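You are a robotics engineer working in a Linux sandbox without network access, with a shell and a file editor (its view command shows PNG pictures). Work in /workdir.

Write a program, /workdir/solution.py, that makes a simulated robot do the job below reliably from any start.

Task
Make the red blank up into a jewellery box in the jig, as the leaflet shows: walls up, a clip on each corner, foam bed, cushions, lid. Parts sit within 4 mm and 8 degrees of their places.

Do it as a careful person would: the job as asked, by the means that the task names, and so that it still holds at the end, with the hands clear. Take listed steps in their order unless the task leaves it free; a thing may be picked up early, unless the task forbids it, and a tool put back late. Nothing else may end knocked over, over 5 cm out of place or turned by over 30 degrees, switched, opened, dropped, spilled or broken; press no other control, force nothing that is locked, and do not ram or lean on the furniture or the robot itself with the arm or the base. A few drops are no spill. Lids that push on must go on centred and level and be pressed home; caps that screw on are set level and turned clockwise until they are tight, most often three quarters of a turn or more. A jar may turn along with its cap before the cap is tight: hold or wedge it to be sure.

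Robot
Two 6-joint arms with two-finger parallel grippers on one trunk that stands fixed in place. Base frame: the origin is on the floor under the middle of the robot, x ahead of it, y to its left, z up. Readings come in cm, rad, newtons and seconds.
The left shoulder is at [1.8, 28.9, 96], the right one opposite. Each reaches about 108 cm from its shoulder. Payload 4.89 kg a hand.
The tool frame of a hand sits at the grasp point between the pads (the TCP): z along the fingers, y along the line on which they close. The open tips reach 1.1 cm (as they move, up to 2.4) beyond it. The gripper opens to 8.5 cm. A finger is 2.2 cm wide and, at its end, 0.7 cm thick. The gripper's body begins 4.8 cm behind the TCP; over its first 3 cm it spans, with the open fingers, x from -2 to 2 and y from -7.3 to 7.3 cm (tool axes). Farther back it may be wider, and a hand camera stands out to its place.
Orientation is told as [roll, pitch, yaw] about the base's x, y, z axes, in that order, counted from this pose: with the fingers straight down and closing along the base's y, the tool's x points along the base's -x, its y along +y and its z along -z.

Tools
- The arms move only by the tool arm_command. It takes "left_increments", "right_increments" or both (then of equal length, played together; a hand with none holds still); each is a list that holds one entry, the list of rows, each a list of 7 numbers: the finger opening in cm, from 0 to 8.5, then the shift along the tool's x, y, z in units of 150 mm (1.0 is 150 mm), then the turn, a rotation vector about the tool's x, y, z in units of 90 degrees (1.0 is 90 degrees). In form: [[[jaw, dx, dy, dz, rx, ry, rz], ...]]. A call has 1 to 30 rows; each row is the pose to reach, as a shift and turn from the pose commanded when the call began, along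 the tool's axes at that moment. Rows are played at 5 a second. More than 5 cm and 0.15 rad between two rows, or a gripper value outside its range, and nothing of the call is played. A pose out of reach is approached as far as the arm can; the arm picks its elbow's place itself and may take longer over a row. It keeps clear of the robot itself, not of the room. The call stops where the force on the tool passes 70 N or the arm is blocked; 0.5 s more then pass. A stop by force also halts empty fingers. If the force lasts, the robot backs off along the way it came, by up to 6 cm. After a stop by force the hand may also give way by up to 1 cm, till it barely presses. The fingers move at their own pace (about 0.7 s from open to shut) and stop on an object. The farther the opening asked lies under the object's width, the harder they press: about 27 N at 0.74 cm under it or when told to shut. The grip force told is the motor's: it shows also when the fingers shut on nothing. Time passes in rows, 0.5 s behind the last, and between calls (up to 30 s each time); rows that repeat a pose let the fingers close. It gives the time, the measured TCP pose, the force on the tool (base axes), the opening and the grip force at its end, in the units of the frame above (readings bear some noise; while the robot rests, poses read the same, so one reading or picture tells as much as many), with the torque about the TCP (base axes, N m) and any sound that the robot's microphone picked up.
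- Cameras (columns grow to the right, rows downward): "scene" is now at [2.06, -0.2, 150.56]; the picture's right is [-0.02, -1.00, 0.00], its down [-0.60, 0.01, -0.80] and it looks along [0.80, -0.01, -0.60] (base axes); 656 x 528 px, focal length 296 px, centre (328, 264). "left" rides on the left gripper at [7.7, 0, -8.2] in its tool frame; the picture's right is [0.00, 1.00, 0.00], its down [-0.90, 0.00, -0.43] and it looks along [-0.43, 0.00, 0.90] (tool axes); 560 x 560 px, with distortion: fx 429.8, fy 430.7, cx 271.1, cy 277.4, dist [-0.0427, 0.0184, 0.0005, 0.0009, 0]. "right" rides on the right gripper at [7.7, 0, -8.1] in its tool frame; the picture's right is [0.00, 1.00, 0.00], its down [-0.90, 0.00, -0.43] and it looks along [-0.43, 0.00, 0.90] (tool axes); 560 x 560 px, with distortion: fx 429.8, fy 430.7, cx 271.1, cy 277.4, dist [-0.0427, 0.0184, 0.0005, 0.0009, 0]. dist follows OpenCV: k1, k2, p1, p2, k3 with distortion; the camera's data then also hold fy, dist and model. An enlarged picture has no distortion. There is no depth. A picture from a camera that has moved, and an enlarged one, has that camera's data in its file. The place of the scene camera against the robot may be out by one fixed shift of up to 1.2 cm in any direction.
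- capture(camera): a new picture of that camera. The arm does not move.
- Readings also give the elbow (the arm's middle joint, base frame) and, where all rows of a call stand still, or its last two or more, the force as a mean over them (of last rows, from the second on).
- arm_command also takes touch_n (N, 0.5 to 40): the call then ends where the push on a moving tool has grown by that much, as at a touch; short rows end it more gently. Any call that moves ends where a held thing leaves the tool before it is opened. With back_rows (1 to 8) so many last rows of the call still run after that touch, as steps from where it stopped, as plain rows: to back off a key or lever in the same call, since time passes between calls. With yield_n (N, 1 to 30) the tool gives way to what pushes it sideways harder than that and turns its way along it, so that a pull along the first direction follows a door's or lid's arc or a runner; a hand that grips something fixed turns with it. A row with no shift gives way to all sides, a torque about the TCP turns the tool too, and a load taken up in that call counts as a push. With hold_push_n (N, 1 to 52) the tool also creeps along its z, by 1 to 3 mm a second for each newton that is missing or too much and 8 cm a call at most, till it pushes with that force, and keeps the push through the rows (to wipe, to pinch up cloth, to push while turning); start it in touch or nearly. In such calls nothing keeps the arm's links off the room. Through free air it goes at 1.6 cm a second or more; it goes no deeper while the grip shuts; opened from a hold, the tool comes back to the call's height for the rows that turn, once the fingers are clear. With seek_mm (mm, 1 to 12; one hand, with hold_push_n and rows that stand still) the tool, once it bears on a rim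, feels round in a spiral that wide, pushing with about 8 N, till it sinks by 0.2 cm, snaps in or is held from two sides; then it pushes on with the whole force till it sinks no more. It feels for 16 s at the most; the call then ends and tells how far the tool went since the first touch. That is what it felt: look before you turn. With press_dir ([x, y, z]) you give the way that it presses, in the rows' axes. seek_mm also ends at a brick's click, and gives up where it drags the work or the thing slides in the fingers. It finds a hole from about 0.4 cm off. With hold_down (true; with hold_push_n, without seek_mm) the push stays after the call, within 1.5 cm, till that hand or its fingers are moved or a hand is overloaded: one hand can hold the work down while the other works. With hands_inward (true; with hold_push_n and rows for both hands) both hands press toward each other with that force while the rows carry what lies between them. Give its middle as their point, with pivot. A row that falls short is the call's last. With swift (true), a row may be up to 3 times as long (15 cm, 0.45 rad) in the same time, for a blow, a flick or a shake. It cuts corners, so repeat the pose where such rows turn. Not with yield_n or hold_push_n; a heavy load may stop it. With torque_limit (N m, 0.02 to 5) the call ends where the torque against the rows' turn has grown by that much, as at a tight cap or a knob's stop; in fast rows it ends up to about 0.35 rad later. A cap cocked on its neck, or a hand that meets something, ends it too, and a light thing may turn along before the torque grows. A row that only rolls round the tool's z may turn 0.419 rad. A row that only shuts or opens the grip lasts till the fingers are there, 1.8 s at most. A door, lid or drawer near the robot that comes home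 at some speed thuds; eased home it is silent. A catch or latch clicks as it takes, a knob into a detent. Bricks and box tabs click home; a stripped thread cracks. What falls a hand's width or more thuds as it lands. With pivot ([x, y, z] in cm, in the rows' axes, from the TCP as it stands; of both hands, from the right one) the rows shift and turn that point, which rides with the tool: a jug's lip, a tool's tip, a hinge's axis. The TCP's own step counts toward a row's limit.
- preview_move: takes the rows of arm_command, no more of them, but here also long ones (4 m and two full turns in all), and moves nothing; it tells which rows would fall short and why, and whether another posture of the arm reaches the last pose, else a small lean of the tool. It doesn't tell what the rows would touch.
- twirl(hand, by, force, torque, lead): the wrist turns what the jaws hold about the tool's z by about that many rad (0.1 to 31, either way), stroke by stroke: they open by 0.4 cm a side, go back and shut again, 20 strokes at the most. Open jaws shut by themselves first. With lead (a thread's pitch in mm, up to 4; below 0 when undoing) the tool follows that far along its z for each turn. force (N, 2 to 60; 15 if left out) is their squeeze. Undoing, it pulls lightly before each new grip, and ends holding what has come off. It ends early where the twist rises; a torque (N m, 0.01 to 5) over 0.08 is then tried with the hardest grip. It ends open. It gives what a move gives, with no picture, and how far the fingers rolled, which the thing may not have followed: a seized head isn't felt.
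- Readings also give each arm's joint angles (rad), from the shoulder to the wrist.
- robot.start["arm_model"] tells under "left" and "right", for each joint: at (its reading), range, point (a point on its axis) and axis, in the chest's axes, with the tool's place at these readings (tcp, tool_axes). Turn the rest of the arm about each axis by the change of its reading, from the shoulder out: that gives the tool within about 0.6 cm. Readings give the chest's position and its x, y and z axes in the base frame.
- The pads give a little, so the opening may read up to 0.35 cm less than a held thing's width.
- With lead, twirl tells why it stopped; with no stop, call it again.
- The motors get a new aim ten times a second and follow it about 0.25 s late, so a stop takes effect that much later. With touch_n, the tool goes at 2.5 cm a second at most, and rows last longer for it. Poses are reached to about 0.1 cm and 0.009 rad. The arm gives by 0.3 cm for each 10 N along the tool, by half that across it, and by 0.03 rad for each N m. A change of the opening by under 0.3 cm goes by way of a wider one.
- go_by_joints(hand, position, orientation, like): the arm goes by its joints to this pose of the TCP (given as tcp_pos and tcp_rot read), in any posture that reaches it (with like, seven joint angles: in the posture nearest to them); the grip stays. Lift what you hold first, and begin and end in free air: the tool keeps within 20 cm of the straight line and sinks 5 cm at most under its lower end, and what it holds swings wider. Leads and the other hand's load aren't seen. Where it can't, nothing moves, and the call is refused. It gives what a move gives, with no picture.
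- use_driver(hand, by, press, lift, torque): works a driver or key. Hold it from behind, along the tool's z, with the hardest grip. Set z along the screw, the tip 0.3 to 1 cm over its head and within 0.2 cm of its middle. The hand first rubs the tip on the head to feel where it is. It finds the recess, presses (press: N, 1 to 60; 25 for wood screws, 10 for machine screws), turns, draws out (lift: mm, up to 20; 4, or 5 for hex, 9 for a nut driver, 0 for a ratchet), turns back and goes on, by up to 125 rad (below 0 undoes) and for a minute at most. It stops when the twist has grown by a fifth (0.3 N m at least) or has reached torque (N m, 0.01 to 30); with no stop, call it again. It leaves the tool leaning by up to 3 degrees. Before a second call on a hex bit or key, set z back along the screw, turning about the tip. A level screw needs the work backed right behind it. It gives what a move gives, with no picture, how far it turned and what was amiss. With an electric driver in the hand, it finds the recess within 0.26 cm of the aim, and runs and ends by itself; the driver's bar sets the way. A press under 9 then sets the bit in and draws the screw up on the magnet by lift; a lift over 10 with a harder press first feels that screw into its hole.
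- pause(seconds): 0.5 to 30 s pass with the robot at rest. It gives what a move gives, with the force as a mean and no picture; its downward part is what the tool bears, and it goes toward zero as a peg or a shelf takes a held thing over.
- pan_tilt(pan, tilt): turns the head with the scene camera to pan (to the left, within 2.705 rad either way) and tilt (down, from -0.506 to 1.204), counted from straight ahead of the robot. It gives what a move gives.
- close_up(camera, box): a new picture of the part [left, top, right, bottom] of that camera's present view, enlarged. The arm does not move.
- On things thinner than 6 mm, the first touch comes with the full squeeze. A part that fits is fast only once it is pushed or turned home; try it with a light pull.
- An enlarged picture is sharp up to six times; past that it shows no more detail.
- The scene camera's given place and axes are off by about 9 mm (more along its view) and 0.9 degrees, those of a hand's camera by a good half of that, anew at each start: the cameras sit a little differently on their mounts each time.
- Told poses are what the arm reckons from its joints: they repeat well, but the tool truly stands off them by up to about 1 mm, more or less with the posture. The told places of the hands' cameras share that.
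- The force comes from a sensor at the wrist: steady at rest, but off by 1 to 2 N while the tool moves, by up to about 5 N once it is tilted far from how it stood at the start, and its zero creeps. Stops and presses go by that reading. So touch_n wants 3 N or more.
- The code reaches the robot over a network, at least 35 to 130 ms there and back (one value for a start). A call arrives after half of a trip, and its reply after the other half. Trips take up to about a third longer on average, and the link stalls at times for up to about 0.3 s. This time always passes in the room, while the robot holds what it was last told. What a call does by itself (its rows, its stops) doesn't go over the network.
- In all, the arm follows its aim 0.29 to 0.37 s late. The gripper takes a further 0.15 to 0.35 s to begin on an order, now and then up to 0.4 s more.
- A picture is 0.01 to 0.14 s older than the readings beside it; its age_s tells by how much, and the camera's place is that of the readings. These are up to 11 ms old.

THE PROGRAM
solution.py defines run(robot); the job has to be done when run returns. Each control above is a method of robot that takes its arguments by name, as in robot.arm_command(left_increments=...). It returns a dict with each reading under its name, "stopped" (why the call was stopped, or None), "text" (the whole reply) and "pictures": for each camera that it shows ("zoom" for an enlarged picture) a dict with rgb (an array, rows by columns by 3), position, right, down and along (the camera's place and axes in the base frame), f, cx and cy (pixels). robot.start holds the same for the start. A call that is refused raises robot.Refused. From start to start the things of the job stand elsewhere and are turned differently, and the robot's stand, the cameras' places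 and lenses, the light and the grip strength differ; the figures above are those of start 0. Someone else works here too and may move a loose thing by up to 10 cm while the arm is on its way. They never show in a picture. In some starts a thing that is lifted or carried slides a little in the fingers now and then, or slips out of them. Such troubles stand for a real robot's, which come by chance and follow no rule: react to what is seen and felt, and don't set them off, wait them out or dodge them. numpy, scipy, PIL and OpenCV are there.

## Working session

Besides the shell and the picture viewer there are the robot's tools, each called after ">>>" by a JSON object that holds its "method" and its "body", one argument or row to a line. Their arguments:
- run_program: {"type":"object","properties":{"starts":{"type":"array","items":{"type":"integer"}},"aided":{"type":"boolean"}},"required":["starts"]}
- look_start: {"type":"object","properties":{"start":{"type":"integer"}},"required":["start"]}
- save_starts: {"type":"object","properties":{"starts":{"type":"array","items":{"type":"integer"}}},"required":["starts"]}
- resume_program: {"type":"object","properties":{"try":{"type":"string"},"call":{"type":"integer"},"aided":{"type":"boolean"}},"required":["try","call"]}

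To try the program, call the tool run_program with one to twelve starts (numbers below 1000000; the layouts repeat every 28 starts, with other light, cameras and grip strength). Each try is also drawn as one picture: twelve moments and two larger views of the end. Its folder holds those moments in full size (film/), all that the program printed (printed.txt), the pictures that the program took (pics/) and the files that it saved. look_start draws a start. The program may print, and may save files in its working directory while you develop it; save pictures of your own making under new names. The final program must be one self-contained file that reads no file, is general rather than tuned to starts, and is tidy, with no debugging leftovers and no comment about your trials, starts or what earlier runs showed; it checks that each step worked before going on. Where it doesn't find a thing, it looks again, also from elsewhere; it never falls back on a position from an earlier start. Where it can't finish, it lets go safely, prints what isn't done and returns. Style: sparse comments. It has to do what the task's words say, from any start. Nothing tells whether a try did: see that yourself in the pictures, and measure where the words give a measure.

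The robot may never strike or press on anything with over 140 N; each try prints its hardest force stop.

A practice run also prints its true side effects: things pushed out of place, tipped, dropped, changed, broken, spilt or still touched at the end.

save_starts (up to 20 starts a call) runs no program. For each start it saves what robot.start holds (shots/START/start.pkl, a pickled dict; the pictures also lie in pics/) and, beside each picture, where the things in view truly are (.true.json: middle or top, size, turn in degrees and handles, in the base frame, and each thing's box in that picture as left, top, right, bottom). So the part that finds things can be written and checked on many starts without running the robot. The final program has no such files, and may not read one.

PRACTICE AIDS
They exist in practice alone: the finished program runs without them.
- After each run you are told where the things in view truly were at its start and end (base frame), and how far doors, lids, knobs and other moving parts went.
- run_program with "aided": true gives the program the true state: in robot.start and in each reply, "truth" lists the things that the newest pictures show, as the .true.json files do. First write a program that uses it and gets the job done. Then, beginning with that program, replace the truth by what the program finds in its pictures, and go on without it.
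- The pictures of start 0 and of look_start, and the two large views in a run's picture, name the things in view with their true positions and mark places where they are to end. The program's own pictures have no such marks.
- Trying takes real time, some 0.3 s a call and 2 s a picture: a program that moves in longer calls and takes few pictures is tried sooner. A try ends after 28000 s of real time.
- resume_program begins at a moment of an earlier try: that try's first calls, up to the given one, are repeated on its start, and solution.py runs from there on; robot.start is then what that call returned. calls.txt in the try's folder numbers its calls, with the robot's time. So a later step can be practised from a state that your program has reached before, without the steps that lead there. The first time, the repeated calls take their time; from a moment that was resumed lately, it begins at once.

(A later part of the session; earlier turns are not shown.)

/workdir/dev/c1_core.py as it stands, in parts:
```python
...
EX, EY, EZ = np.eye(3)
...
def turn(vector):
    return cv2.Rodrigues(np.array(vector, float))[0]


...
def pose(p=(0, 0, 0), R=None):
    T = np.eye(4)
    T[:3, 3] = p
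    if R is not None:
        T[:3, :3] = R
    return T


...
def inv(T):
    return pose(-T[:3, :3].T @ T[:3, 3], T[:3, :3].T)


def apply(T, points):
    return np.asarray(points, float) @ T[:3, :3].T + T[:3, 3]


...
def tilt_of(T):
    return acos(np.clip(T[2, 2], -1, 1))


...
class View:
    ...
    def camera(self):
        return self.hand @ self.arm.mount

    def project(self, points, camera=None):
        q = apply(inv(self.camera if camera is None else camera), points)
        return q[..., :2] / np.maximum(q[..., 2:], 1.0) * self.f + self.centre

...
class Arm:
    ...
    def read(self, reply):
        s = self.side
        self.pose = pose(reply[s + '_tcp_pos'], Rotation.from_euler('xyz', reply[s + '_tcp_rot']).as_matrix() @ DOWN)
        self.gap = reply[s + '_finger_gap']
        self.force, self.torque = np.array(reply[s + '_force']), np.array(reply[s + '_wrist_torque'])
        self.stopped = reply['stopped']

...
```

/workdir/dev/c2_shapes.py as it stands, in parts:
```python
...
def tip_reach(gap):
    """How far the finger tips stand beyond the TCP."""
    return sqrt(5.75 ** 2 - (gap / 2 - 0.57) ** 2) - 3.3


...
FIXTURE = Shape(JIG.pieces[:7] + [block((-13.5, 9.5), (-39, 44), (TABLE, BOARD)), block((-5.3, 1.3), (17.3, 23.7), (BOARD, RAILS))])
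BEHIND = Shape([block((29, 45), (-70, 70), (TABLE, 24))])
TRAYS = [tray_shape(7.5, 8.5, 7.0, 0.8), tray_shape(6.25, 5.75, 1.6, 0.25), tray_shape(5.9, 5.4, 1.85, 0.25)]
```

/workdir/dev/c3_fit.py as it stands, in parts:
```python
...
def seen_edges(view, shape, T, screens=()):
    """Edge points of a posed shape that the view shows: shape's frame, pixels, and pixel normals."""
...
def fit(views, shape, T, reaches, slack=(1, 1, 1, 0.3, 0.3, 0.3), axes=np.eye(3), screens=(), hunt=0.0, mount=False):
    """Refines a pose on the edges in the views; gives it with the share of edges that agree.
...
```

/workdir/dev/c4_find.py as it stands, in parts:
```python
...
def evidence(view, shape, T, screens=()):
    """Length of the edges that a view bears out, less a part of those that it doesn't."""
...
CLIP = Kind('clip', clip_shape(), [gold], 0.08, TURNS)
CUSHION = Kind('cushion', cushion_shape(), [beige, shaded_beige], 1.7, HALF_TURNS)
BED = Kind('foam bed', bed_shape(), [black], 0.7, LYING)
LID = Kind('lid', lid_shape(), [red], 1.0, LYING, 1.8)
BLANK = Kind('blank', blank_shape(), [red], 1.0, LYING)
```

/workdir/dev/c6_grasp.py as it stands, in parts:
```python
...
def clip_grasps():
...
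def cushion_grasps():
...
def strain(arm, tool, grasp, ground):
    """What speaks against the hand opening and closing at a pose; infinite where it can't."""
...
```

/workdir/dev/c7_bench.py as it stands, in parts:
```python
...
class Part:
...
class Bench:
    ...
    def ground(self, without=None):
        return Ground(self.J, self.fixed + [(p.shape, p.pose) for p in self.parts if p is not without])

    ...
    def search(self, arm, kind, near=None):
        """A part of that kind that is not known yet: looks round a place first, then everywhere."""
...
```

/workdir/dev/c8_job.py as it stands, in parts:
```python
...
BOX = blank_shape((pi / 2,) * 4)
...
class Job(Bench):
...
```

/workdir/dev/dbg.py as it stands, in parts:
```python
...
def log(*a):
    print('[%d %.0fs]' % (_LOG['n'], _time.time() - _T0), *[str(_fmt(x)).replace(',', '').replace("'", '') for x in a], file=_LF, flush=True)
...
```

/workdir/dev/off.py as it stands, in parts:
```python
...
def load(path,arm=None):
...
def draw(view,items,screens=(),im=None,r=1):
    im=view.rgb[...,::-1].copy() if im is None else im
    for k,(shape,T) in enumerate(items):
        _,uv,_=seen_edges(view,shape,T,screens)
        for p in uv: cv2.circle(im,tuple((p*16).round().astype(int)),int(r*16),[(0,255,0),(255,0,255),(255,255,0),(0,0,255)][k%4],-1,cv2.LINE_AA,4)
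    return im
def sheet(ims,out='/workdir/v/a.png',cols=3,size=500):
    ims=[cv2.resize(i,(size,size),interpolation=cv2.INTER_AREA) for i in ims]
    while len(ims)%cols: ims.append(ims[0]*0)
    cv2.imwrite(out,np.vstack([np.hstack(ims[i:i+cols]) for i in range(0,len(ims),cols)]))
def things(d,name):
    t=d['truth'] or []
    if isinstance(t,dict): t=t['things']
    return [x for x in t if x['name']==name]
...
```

View /workdir/v/a.png

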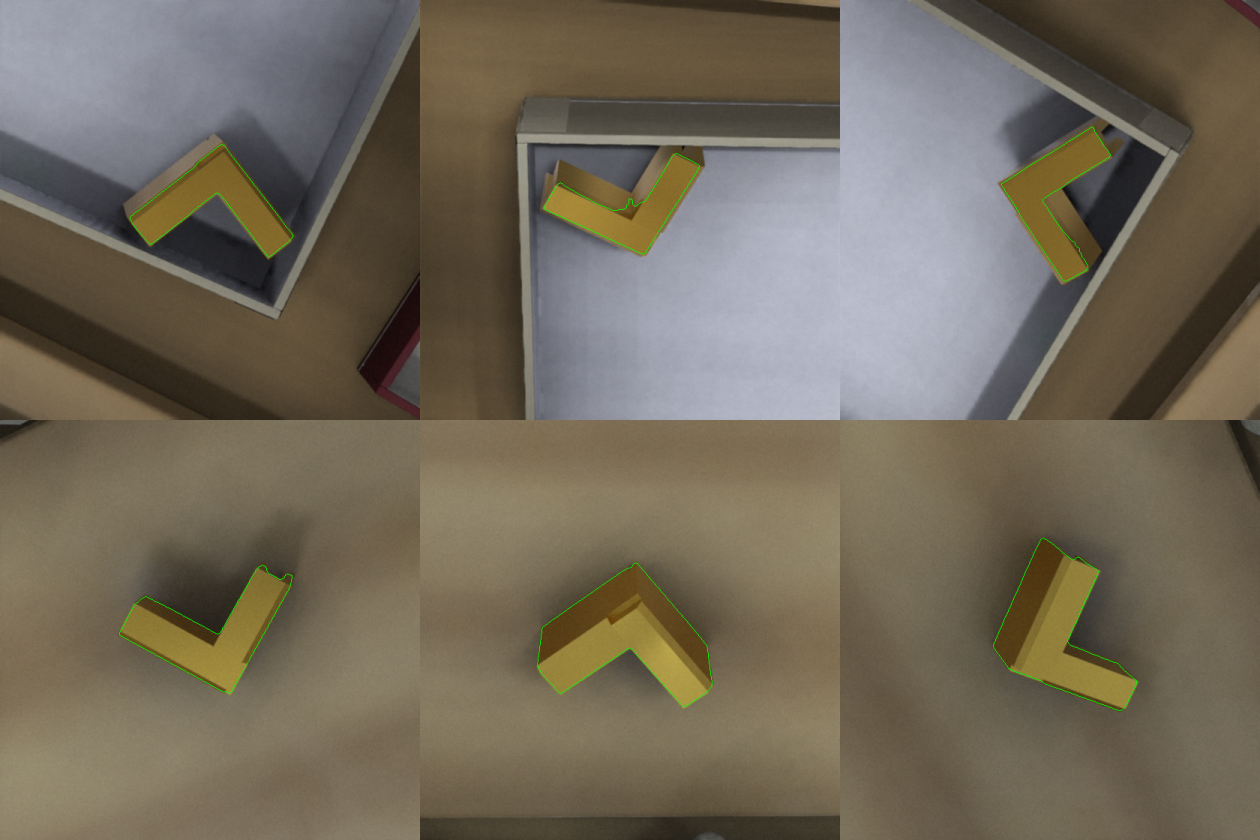

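```bash
cd /workdir; python3 - <<'E'
import glob,re,numpy as np
for d in sorted(glob.glob('runs/0[12][019]_*')):
    if d[5:8] not in ('019','020','021'): continue
    L=open(d+'/log.txt').read().split('\n')
    j=[l for l in L if 'jig right' in l][0].split('jig right')[1]
    e=[[float(x) for x in re.search(r'ERR \[([^\]]+)\]',l)[1].split()] for l in L if 'inspect clip' in l and 'ERR' in l]
    s=[float(re.search(r'\] \[\[(-?[\d.]+) ',l)[1]) for l in L if 'inspect clip' in l and 'ERR' in l]
    h=[[float(x) for x in re.search(r'ERR \[([^\]]+)\]',l)[1].split()] for l in L if 'in hand clip' in l and 'ERR' in l]
    print(d[5:],j,'clip err',np.median(e,axis=0).round(2),'sup',round(np.median(s),1),'hand z',np.median(h,axis=0).round(2)[2] if h else '', 'xy',np.median(np.linalg.norm(np.array(h)[:,:2],axis=1)).round(2) if h else '')
E
```

```text
019_start13  0.902 [81.288 -1.603 75.109] -0.007 clip err [ 0.04 -0.09  0.12] sup 3.7 hand z 0.11 xy 0.12
019_start23  0.894 [86.216 -1.46 75.16] 0.001 clip err [0.01 0.04 0.14] sup 5.7 hand z 0.09 xy 0.08
019_start6  0.893 [81.264 -11.563 75.125] -0.004 clip err [ 0.02 -0.06  0.14] sup 4.5 hand z -0.08 xy 0.12
020_start56  0.888 [86.205 -11.493 74.98] -0.0 clip err [-0.02 -0.01  0.  ] sup 5.2 hand z -0.17 xy 0.08
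020_start57  0.93 [86.254 -21.49 75.225] -0.002 clip err [0.02 0.02 0.11] sup 5.2 hand z 0.15 xy 0.07
020_start60  0.886 [81.164 -1.445 75.071] 0.001 clip err [-0.06  0.06  0.07] sup 5.4 hand z -0.09 xy 0.15
020_start61  0.895 [81.258 -6.591 74.972] -0.002 clip err [ 0.01 -0.09 -0.04] sup 5.5 hand z -0.2 xy 0.16
020_start64  0.921 [86.243 -11.501 75.083] 0.005 clip err [-0.01  0.   -0.01] sup 5.5 hand z 0.08 xy 0.06
020_start68  0.923 [86.241 -6.519 75.068] -0.002 clip err [ 0.03 -0.02  0.  ] sup 5.4 hand z -0.02 xy 0.08
020_start72  0.935 [81.204 -1.48 75.181] -0.0 clip err [-0.02 -0.01  0.17] sup 4.9 hand z 0.15 xy 0.1
020_start75  0.871 [76.23 -11.403 74.9] 0.002 clip err [-0.03  0.1  -0.19] sup 4.9 hand z -0.25 xy 0.14
020_start77  0.914 [86.2 -21.558 75.127] -0.005 clip err [-0.02 -0.03  0.08] sup 4.7 hand z 0.32 xy 0.16
020_start78  0.912 [86.237 -11.502 75.011] -0.003 clip err [ 0.02  0.02 -0.04] sup 5.2 hand z -0.08 xy 0.09
020_start80  0.919 [81.257 -1.515 75.041] 0.0 clip err [0.03 0.02 0.01] sup 5.0 hand z -0.13 xy 0.15
020_start83  0.86 [86.231 -16.567 75.091] -0.003 clip err [-0.01 -0.09  0.1 ] sup 4.6 hand z 0.12 xy 0.08
021_start101  0.881 [81.245 -6.522 75.022] -0.006 clip err [ 0.02 -0.02 -0.02] sup 3.6 hand z  xy 
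021_start102  0.888 [86.242 -11.511 75.057] -0.002 clip err [-0.04  0.    0.08] sup 4.3 hand z  xy 
021_start104  0.888 [76.191 -11.477 74.885] 0.0 clip err [-0.06  0.04 -0.16] sup 5.8 hand z  xy 
021_start109  0.916 [81.16 -1.498 75.229] 0.007 clip err [-0.06  0.02  0.22] sup 5.6 hand z  xy 
021_start86  0.905 [81.196 -11.457 74.999] -0.004 clip err [-0.    0.02 -0.  ] sup 4.1 hand z  xy 
021_start87  0.834 [76.188 -6.516 75.243] -0.009 clip err [-0.04 -0.    0.24] sup 3.2 hand z  xy 
021_start91  0.896 [81.197 -16.486 75.093] -0.003 clip err [-0.03  0.06  0.07] sup 5.1 hand z  xy 
021_start93  0.896 [86.199 -6.53 75.215] -0.005 clip err [-0.03  0.    0.17] sup 4.4 hand z  xy 
021_start94  0.391 [86.14 -6.629 75.571] 0.002 clip err [ 0.06  0.02 -0.01] sup 5.0 hand z  xy 
021_start95  0.884 [81.203 -16.487 75.133] -0.004 clip err [-0.01 -0.01  0.16] sup 2.6 hand z  xy 
021_start98  0.892 [81.198 -11.406 75.173] 0.001 clip err [0.01 0.1  0.16] sup 5.5 hand z  xy 
021_start99  0.899 [86.238 -1.519 75.084] 0.003 clip err [-0.03 -0.02  0.06] sup 5.3 hand z  xy 
```

```bash
cd /workdir; python3 - <<'E'
import glob,re,numpy as np
for d in sorted(glob.glob('runs/0[12][09]_*')):
    if d[5:8] not in ('019','020'): continue
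    L=open(d+'/log.txt').read().split('\n')
    j=[l for l in L if 'jig right' in l][0]; z=float(re.search(r'\[([^\]]+)\] \S+$',j)[1].split()[2])
    p=[l for l in L if re.search(r'press \[\S+ \S+ 0.52\]',l)][0]
    print(d[5:],z,p.split('] ',1)[1], 'floor z', round(z+0.52-float(p.split()[-1]),3))
E
cut -c1-160 runs/021_start94/log.txt | head -4
```

```text
019_start13 75.109 press [-0.0 0.0 0.52] [-3.1 -2.1 26.8] 0.373 floor z 75.256
019_start23 75.16 press [0.0 0.0 0.52] [-1.9 -1.2 25.6] 0.344 floor z 75.336
019_start6 75.125 press [-0.0 0.0 0.52] [-1.6 -0.6 28.6] 0.338 floor z 75.307
020_start56 74.98 press [0.0 0.0 0.52] [-2.1 0.1 20.7] 0.244 floor z 75.256
020_start57 75.225 press [0.0 0.0 0.52] [-0.9 -1.3 26.7] 0.388 floor z 75.357
020_start60 75.071 press [0.0 0.0 0.52] [-2.9 -0.2 24.5] 0.394 floor z 75.197
020_start61 74.972 press [0.0 0.0 0.52] [-2.2 0.1 20.7] 0.255 floor z 75.237
020_start64 75.083 press [0.0 -0.0 0.52] [-3.1 -0.4 27.4] 0.296 floor z 75.307
020_start68 75.068 press [0.0 0.0 0.52] [-1.4 -1.5 28.2] 0.261 floor z 75.327
020_start72 75.181 press [0.0 0.0 0.52] [-3.2 -1.0 26.5] 0.385 floor z 75.316
020_start75 74.9 press [0.0 0.0 0.52] [-3.0 -0.2 24.5] 0.184 floor z 75.236
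020_start77 75.127 press [0.0 0.0 0.52] [-3.6 -0.4 27.3] 0.381 floor z 75.266
020_start78 75.011 press [0.0 0.0 0.52] [-3.0 0.2 22.0] 0.235 floor z 75.296
020_start80 75.041 press [0.0 0.0 0.52] [-2.4 -1.4 20.7] 0.264 floor z 75.297
020_start83 75.091 press [0.0 0.0 0.52] [-3.3 -1.1 26.3] 0.325 floor z 75.286
[13 37s] jig right 0.391 [86.14 -6.629 75.571] 0.002
[26 75s] jig right 0.86 [86.272 -6.494 75.048] 0.001
[44 112s] tray 1 0.174 0.628 [20.444 -16.991 -2.014] 4.646
[44 112s] tray 2 0.166 0.823 [17.853 0.048 -2.079] 3.992
```

```bash
cd /workdir/dev; cat >> off.py <<'E'
KINDS={k.name:k for k in (CLIP,CUSHION,BED,LID,BLANK)}
def layouts():
    out={}
    for f in sorted(glob.glob('/workdir/runs/0[2-9]*/*_survey.ckp'))+sorted(glob.glob('/workdir/runs/0[2-9]*/*_walls.ckp'))+sorted(glob.glob('/workdir/runs/019*/*_walls.ckp')):
        out.setdefault(int(f.split('start')[1].split('/')[0])%28,f)
    return dict(sorted(out.items()))
def job_from(path):
    d=pickle.load(open(path,'rb'))
    b=Job(types.SimpleNamespace(start=d['start'])); b.working=b.right; b.J=d['J']; b.front,b.end=d['edges']
    for a in (b.left,b.right): a.read(d['last']); a.__dict__.update(d['arms'][a.side])
    b.fixed=[(FIXTURE,b.J),(BEHIND,b.J)]+[(TRAYS[k],T) for k,T in d['trays']]
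    for name,T,fitted in d['parts']:
        p=Part(KINDS[name],T); p.fitted=fitted; b.parts.append(p)
        if name=='blank' and fitted: p.shape=BOX
    return b
E
cat > t72.py <<'E'
exec(open('off.py').read())
G={CLIP:clip_grasps(),CUSHION:cushion_grasps()}
print({k.name:len(g) for k,g in G.items()})
L=layouts(); print(len(L))
for n,f in list(L.items())[int(sys.argv[1])::2]:
    b=job_from(f)
    for p in b.parts:
        if p.kind not in G: continue
        g=b.ground(p); res=[]
        for arm in (b.right,b.left):
            best=(np.inf,0,0)
            tl=[acos(np.clip(-(p.pose@x.tool)[2,2],-1,1)) for x in G[p.kind]]
            for i in np.argsort(tl):
                if tl[i]>1.1 or (tl[i]/.7)**2>best[0]: break
                x=G[p.kind][i]; s=strain(arm,p.pose@x.tool,x,g)
                if s+(tl[i]/.7)**2<best[0]: best=(s+(tl[i]/.7)**2,tl[i],x.width)
            res.append(best)
            if best[0]<2: break
        if res[0][0]>2: print(n,p.kind.name,(p.pose[:3,3]-b.J[:3,3]).round(1),'tilt',round(np.degrees(tilt_of(p.pose))),'reach',[round(np.linalg.norm((p.pose[:3,3]-a.base)[:2])) for a in (b.right,b.left)],np.round(res,2).tolist(),flush=True)
E
export OMP_NUM_THREADS=1 OPENBLAS_NUM_THREADS=1; time (python t72.py 0 > /tmp/a0 & python t72.py 1 > /tmp/a1; wait); sort -n /tmp/a0 /tmp/a1
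```

```text
0 cushion [ 13.3 -22.7  -0.1] tilt 35 reach [94, 121] [[25.03, 0.99, 2.7], [inf, 0.0, 0.0]]
{'clip': 4220, 'cushion': 2516}
{'clip': 4220, 'cushion': 2516}
1 clip [ 10.8 -27.9  -1. ] tilt 89 reach [91, 129] [[4.74, 0.79, 0.72], [inf, 0.0, 0.0]]
4 clip [13.8 -3.7 -0.7] tilt 90 reach [96, 101] [[2.41, 0.79, 0.72], [2.13, 0.53, 0.72]]
4 clip [16.5  6.9 -1.2] tilt 178 reach [103, 99] [[23.05, 0.53, 2.4], [1.35, 0.74, 0.72]]
7 clip [12.5 -6.9 -1.3] tilt 1 reach [90, 109] [[2.8, 0.27, 2.4], [inf, 0.0, 0.0]]
12 clip [14.7 -3.1 -1.1] tilt 179 reach [100, 108] [[7.37, 0.53, 0.72], [76.72, 0.8, 0.72]]
14 clip [-14.7   1.5  -1.2] tilt 0 reach [69, 80] [[2.5, 0.01, 2.4], [2.51, 0.01, 2.4]]
19 clip [10.6 -1.6 -1.1] tilt 120 reach [86, 98] [[24.07, 0.78, 2.4], [28.41, 0.79, 1.6]]
19 clip [13.7  6.7 -1.7] tilt 89 reach [92, 96] [[17.61, 0.25, 1.6], [19.05, 0.25, 1.6]]
21 clip [ 10.7 -15.7  -0.7] tilt 42 reach [91, 121] [[17.9, 0.65, 2.4], [inf, 0.0, 0.0]]
25 clip [ 15.8 -23.3  -1.2] tilt 180 reach [93, 113] [[2.85, 1.05, 0.72], [inf, 0.0, 0.0]]
27
27
27 cushion [13.3  9.2 -0.5] tilt 1 reach [100, 106] [[3.14, 0.5, 3.6], [inf, 0.0, 0.0]]
real	0m24.290s
user	0m47.394s
sys	0m0.347s
```

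```bash
cd /workdir/dev; cat > t73.py <<'E'
exec(open('off.py').read())
print(list(layouts()))
ims=[]
for run,pt in [('020_start56',(13.3,-22.7)),('020_start75',(10.6,-1.6)),('020_start75',(13.7,6.7)),('020_start77',(10.7,-15.7))]:
    for f in sorted(glob.glob('/workdir/runs/%s/*_inspect.pkl'%run)):
        d=pickle.load(open(f,'rb'))
        if np.linalg.norm((d['point']-d['J'][:3,3])[:2]-pt)<1.5:
            d=load(f); ims+=[v.rgb[...,::-1] for v in d['views']]; break
sheet(ims,size=330,cols=3)
E
python t73.py
```

```text
[0, 1, 2, 3, 4, 5, 6, 7, 8, 9, 10, 11, 12, 13, 14, 15, 16, 17, 18, 19, 20, 21, 22, 23, 24, 25, 27]
```

View /workdir/v/a.png

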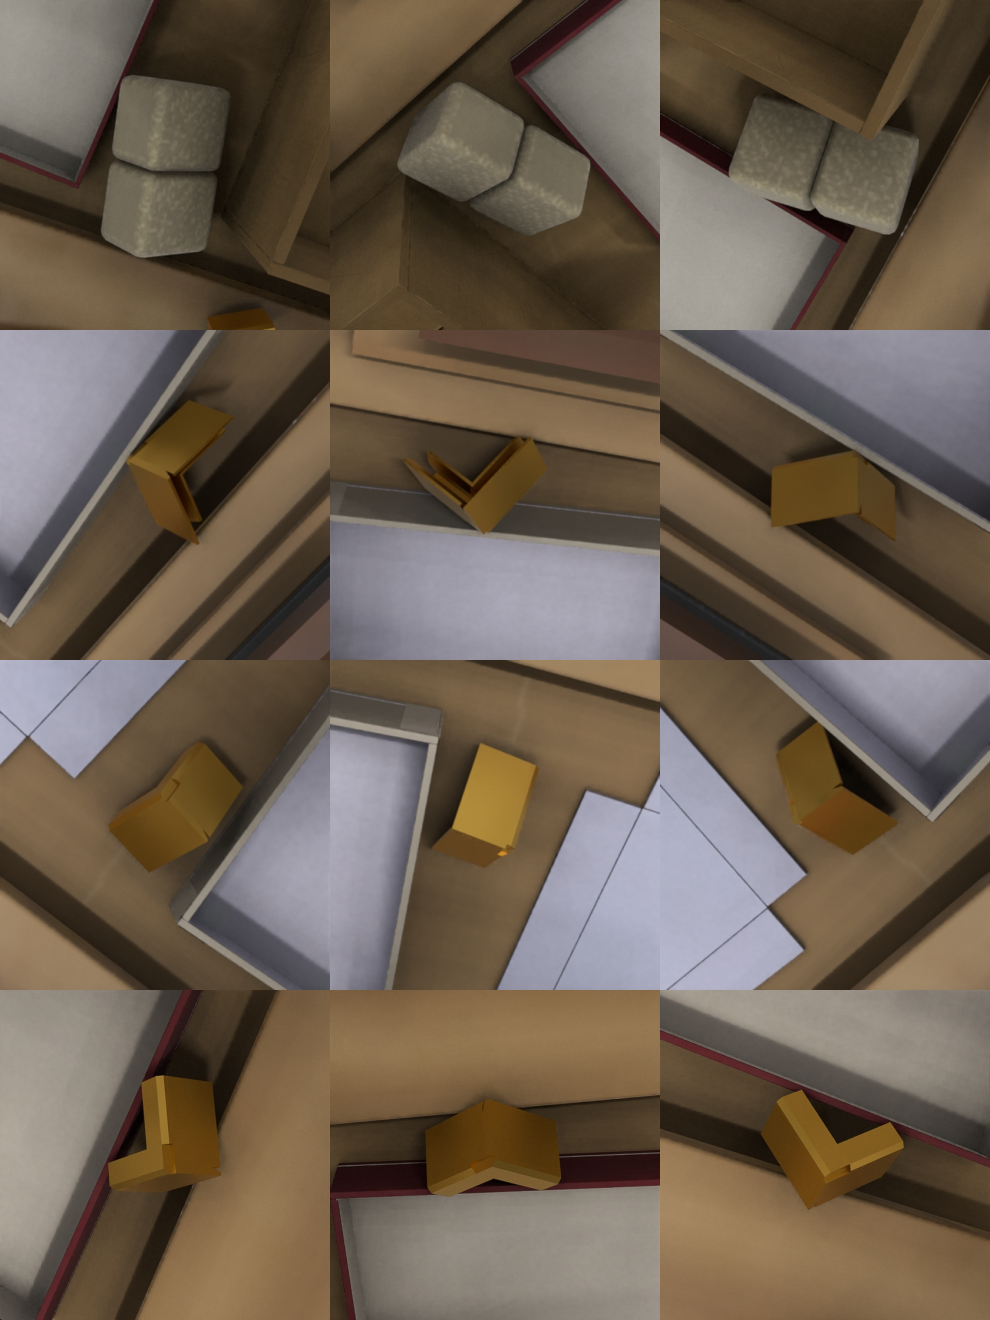

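```bash
cd /workdir/dev; cat > t74.py <<'E'
exec(open('off.py').read())
ims=[]
for n in ('0190','0232','0276'):
    d=load('/workdir/runs/020_start64/%s_hand.pkl'%n); v=d['views'][0]
    T0=v.hand@d['held']; print(d['held'][:3,3], d['held'][:3,:3].round(2).tolist(), v.rgb.shape, v.f/np.linalg.norm(T0[:3,3]-v.camera[:3,3]))
    ims+= [draw(v,[(CLIP.shape,T0)],r=1.3),draw(v,[(CLIP.shape,d['T'])],r=1.3)]
sheet(ims[::2]+ims[1::2],size=440)
E
python t74.py
```

```text
[-0.79  -0.84   2.146] [[1.0, -0.0, 0.0], [-0.0, -1.0, -0.0], [0.0, 0.0, -1.0]] (560, 560, 3) 106.08976805719324
[0.79  0.84  2.146] [[-1.0, 0.0, -0.0], [0.0, 1.0, 0.0], [0.0, 0.0, -1.0]] (560, 560, 3) 109.13980096291021
[0.79  0.84  2.146] [[-1.0, 0.0, -0.0], [0.0, 1.0, 0.0], [0.0, 0.0, -1.0]] (560, 560, 3) 109.1398009629102
```

View /workdir/v/a.png

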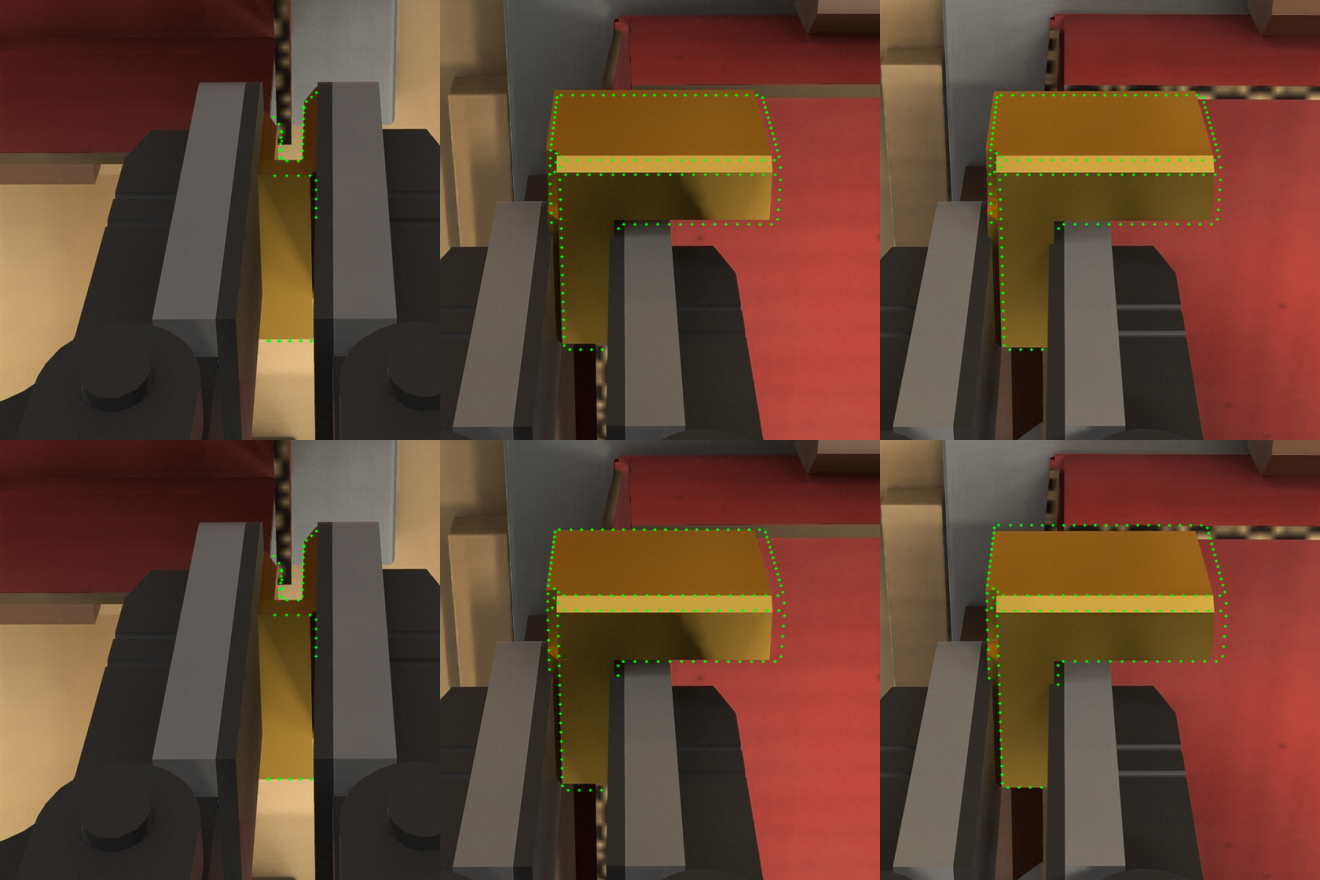

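```bash
cd /workdir/dev; cat > t75.py <<'E'
exec(open('off.py').read())
NAMES = {'clip': 'corner clip', 'cushion': 'ring cushion', 'foam bed': 'foam bed', 'lid': 'ribboned lid'}
rows={}
for f in sorted(glob.glob('/workdir/runs/0[12][90]*/*_hand.pkl')):
    d=pickle.load(open(f,'rb'))
    ts=things(d,NAMES[d['kind']])
    if not ts: continue
    H=d['views'][0]['hand']; T0=H@d['held']; T=d['T']
    t=min(ts,key=lambda t:np.linalg.norm(t['centre']-T0[:3,3]))
    off=(0,0,0.25) if d['kind']=='lid' else 0
    e0=H[:3,:3].T@(T0[:3,3]+off-t['centre']); e1=H[:3,:3].T@(T[:3,3]+off-t['centre'])
    a0=np.degrees(tilt_of(T0))-t['tilt']; a1=np.degrees(tilt_of(T))-t['tilt']
    rows.setdefault(d['kind'],[]).append((*e0,a0,*e1,a1))
    if np.linalg.norm(e0)>0.3 or abs(a0)>3: print(f[14:30],d['kind'],'nominal',e0.round(2),round(a0),'fit',e1.round(2),round(a1))
for k,r in rows.items():
    r=np.array(r); print(k,len(r),'mean',r.mean(0).round(2),'std',r.std(0).round(2))
E
python t75.py
```

```text
019_start13/0276 clip nominal [-0.09  0.03 -0.04] 4 fit [-0.16  0.03 -0.04] 3
019_start13/0328 clip nominal [-0.05  0.01 -0.1 ] -4 fit [-0.1   0.01 -0.09] -4
019_start13/0393 cushion nominal [-0.1  -0.09 -0.02] -4 fit [-0.04 -0.08 -0.14] -3
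019_start23/0458 lid nominal [-0.26  0.09 -0.18] -1 fit [-0.07  0.09 -0.13] 0
019_start6/0371_ cushion nominal [ 0.15 -0.04 -0.15] -4 fit [-0.11 -0.04  0.06] 0
020_start57/0371 foam bed nominal [-0.07 -0.04 -0.72] -1 fit [-0.   -0.04 -0.27] 4
020_start57/0380 foam bed nominal [-0.08 -0.05 -0.29] -4 fit [-0.1  -0.05 -0.09] 1
020_start57/0436 cushion nominal [-0.29  0.07 -0.25] -1 fit [-0.1   0.07 -0.08] 0
020_start61/0440 lid nominal [-0.18 -0.06  0.26] -1 fit [-0.11 -0.07  0.04] 0
020_start75/0187 clip nominal [-0.03  0.05  0.34] -1 fit [-0.12  0.05  0.26] 2
clip 94 mean [-0.02  0.01 -0.03 -0.4  -0.04  0.01 -0.03  0.55] std [0.07 0.04 0.1  1.05 0.1  0.04 0.17 2.26]
foam bed 10 mean [-0.08 -0.02 -0.01 -0.82 -0.1  -0.02  0.    0.33] std [0.08 0.05 0.29 1.02 0.05 0.05 0.13 1.42]
cushion 21 mean [-0.02 -0.03 -0.04 -1.61 -0.08 -0.02  0.04 -0.76] std [0.1  0.06 0.1  1.19 0.07 0.06 0.11 1.04]
lid 12 mean [-0.07  0.01 -0.03 -0.04 -0.04  0.01 -0.08  0.21] std [0.12 0.04 0.13 0.38 0.07 0.05 0.1  0.28]
```

```bash
cd /workdir/dev; cat > t76.py <<'E'
exec(open('off.py').read())
out=[]
for f in sorted(glob.glob('/workdir/runs/0[12][90]*/*_hand.pkl')):
    d=pickle.load(open(f,'rb'))
    if d['kind']!='clip': continue
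    d=load(f); v=d['views'][0]; T0=v.hand@d['held']; T=d['T']
    pts,uv,n=seen_edges(v,CLIP.shape,T0)
    sc=v.f/np.linalg.norm(T0[:3,3]-v.camera[:3,3])
    disp=np.linalg.norm(v.project(apply(T,pts))-uv,axis=1).mean()/sc
    A=v.hand[:3,:3]
    Tt=fit([v],CLIP.shape,T0,[0.15,0.1,0.06],(0.04,0.04,0.04,.003,.003,.003),A)
    out.append((round(disp,2),len(pts),round(evidence(v,CLIP.shape,T)/CLIP.radius,1),round(evidence(v,CLIP.shape,Tt[0])/CLIP.radius,1),round(Tt[1],2),round(v.gap,1),f[18:30]))
for o in sorted(out)[::-1][:22]: print(*o)
print(sorted(o[3] for o in out)[:30]); print(sorted(o[4] for o in out)[:30])
E
python t76.py | sed 's/np.float64//g'
```

```text
0.19 138 3.4 1.8 0.46 0.7 start75/0187
0.16 139 3.7 2.3 0.57 0.7 start78/0244
0.15 140 4.3 2.2 0.53 0.7 start68/0190
0.15 138 3.2 2.5 0.51 0.7 start57/0183
0.14 145 0.1 -1.4 0.11 1.6 start64/0316
0.14 137 4.2 0.7 0.37 0.7 start60/0229
0.14 122 4.1 1.8 0.52 0.7 start75/0233
0.13 139 4.0 1.6 0.47 0.7 start61/0251
0.13 138 3.9 0.8 0.34 0.7 start75/0251
0.12 142 4.2 1.3 0.39 0.7 start23/0184
0.12 141 3.5 0.9 0.4 0.7 start6/0208_
0.12 137 3.9 0.8 0.4 0.7 start56/0250
0.12 136 3.7 0.4 0.36 0.7 start77/0297
0.12 101 2.9 -0.1 0.31 0.7 start64/0259
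0.11 233 3.0 3.1 0.47 0.7 start13/0293
0.11 216 3.4 6.0 0.68 0.7 start64/0400
0.11 138 3.5 3.2 0.63 0.7 start57/0272
0.11 137 4.2 3.3 0.72 0.7 start56/0195
0.11 130 4.7 1.3 0.47 0.7 start23/0319
0.11 117 3.5 0.9 0.45 0.7 start68/0323
0.1 141 4.3 3.4 0.67 0.7 start6/0181_
0.1 120 2.9 1.0 0.4 0.7 start57/0317
[(-1.4), (-0.1), (0.4), (0.5), (0.5), (0.7), (0.8), (0.8), (0.9), (0.9), (0.9), (0.9), (1.0), (1.0), (1.0), (1.2), (1.3), (1.3), (1.3), (1.3), (1.3), (1.4), (1.5), (1.5), (1.5), (1.6), (1.8), (1.8), (1.8), (1.9)]
[np.float32(0.11), np.float32(0.31), np.float32(0.34), np.float32(0.35), np.float32(0.36), np.float32(0.37), np.float32(0.39), np.float32(0.39), np.float32(0.4), np.float32(0.4), np.float32(0.4), np.float32(0.42), np.float32(0.43), np.float32(0.45), np.float32(0.46), np.float32(0.47), np.float32(0.47), np.float32(0.47), np.float32(0.49), np.float32(0.5), np.float32(0.51), np.float32(0.51), np.float32(0.52), np.float32(0.52), np.float32(0.52), np.float32(0.53), np.float32(0.53), np.float32(0.53), np.float32(0.54), np.float32(0.54)]
```

```bash
cd /workdir/dev; cat > t77.py <<'E'
exec(open('off.py').read())
NAMES = {'clip': 'corner clip', 'cushion': 'ring cushion', 'foam bed': 'foam bed', 'lid': 'ribboned lid'}
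def in_hand(view,kind,held):
    hand,found=view.hand,[]
    pad = pose(EZ * (tip_reach(view.gap) - 0.5))
    free=(kind.radius/7)**1.5
    slack=(0.3*free,0.05,0.3,0.003,0.15*free,0.003)
    for angle, hunt in [(0, 0), (0, 0.7), (0.15, 0.7), (-0.15, 0.7), (0.3, 0.7), (-0.3, 0.7), (0.5,0.7), (-0.5,0.7)]:
        T = hand @ pad @ pose(R=turn(EY * angle)) @ inv(pad) @ held
        T = fit([view], kind.shape, T, [0.3, 0.2, 0.12, 0.08, 0.06], slack, hand[:3, :3], hunt=hunt)[0]
        found.append((evidence(view, kind.shape, T) / kind.radius - 1.5 * abs(angle) - 0.3 * hunt, T))
    e,T=max(found,key=lambda f:f[0])
    T=inv(hand)@T; T[1,3]=held[1,3]
    return e,hand@T
rows={}
sl,ro=float(sys.argv[1]),float(sys.argv[2])
for f in sorted(glob.glob('/workdir/runs/0[12][90]*/*_hand.pkl')):
    d=load(f)
    ts=things(d,NAMES[d['kind']])
    if not ts: continue
    v=d['views'][0]; H=v.hand; pad=pose(EZ*(tip_reach(v.gap)-0.5))
    e,T=in_hand(v,KINDS[d['kind']],pad@pose(-EZ*sl,turn(EY*ro))@inv(pad)@d['held'])
    t=min(ts,key=lambda t:np.linalg.norm(t['centre']-T[:3,3]))
    off=(0,0,0.25) if d['kind']=='lid' else 0
    e1=H[:3,:3].T@(T[:3,3]+off-t['centre']); a1=np.degrees(tilt_of(T))-t['tilt']
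    rows.setdefault(d['kind'],[]).append((*e1,a1,e))
    if (np.linalg.norm(e1)>0.35 or abs(a1)>5 or e<0.5) and not sl: print(f[14:30],d['kind'],'fit',e1.round(2),round(a1),round(e,1))
for k,r in rows.items():
    r=np.array(r); print(k,len(r),'mean',r.mean(0).round(2),'std',r.std(0).round(2),'bad',((abs(r[:,0])>0.25)|(abs(r[:,2])>0.4)|(abs(r[:,3])>5)).sum())
E
export OMP_NUM_THREADS=1 OPENBLAS_NUM_THREADS=1; (python t77.py 0 0 > /tmp/a0 & python t77.py 0.5 0 > /tmp/a1; wait; python t77.py 0.3 0.2 >> /tmp/a1); cat /tmp/a0 /tmp/a1
```

```text
019_start13/0293 clip fit [-0.05 -0.05 -0.15] -9 3.9
020_start57/0299 clip fit [-0.11 -0.03  0.11] -8 5.1
020_start57/0371 foam bed fit [ 0.34 -0.04 -0.21] 2 1.8
020_start64/0316 clip fit [ 0.11  0.08 -0.14] 1 0.2
clip 94 mean [-0.02  0.01 -0.07 -0.4   3.45] std [0.07 0.04 0.1  1.54 1.32] bad 2
foam bed 10 mean [-0.07 -0.02  0.02  0.13  3.3 ] std [0.14 0.05 0.11 0.83 0.57] bad 1
cushion 21 mean [-0.08 -0.03  0.04 -0.87  2.98] std [0.07 0.06 0.08 1.19 0.38] bad 0
lid 12 mean [-0.04  0.01 -0.08  0.15  3.91] std [0.07 0.04 0.1  0.37 0.37] bad 0
clip 94 mean [-0.01  0.01 -0.11 -0.28  3.21] std [0.07 0.04 0.12 1.54 1.35] bad 4
foam bed 10 mean [-0.01 -0.02 -0.19  0.35  2.95] std [0.2  0.05 0.28 1.43 0.55] bad 1
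cushion 21 mean [-0.01 -0.03 -0.18  2.31  2.2 ] std [0.12 0.06 0.21 7.5  0.65] bad 5
lid 12 mean [-0.03  0.01 -0.12  0.22  3.72] std [0.06 0.04 0.11 0.46 0.46] bad 0
clip 94 mean [ 0.05  0.01 -0.14  2.22  2.61] std [0.09 0.04 0.11 3.87 1.16] bad 13
foam bed 10 mean [-0.04 -0.02 -0.15  1.08  2.58] std [0.13 0.05 0.36 3.78 0.63] bad 2
cushion 21 mean [ 0.02 -0.03 -0.09  1.05  2.2 ] std [0.09 0.06 0.15 4.6  0.51] bad 2
lid 12 mean [-0.03  0.01 -0.11  0.23  3.44] std [0.06 0.04 0.1  0.4  0.5 ] bad 0
```

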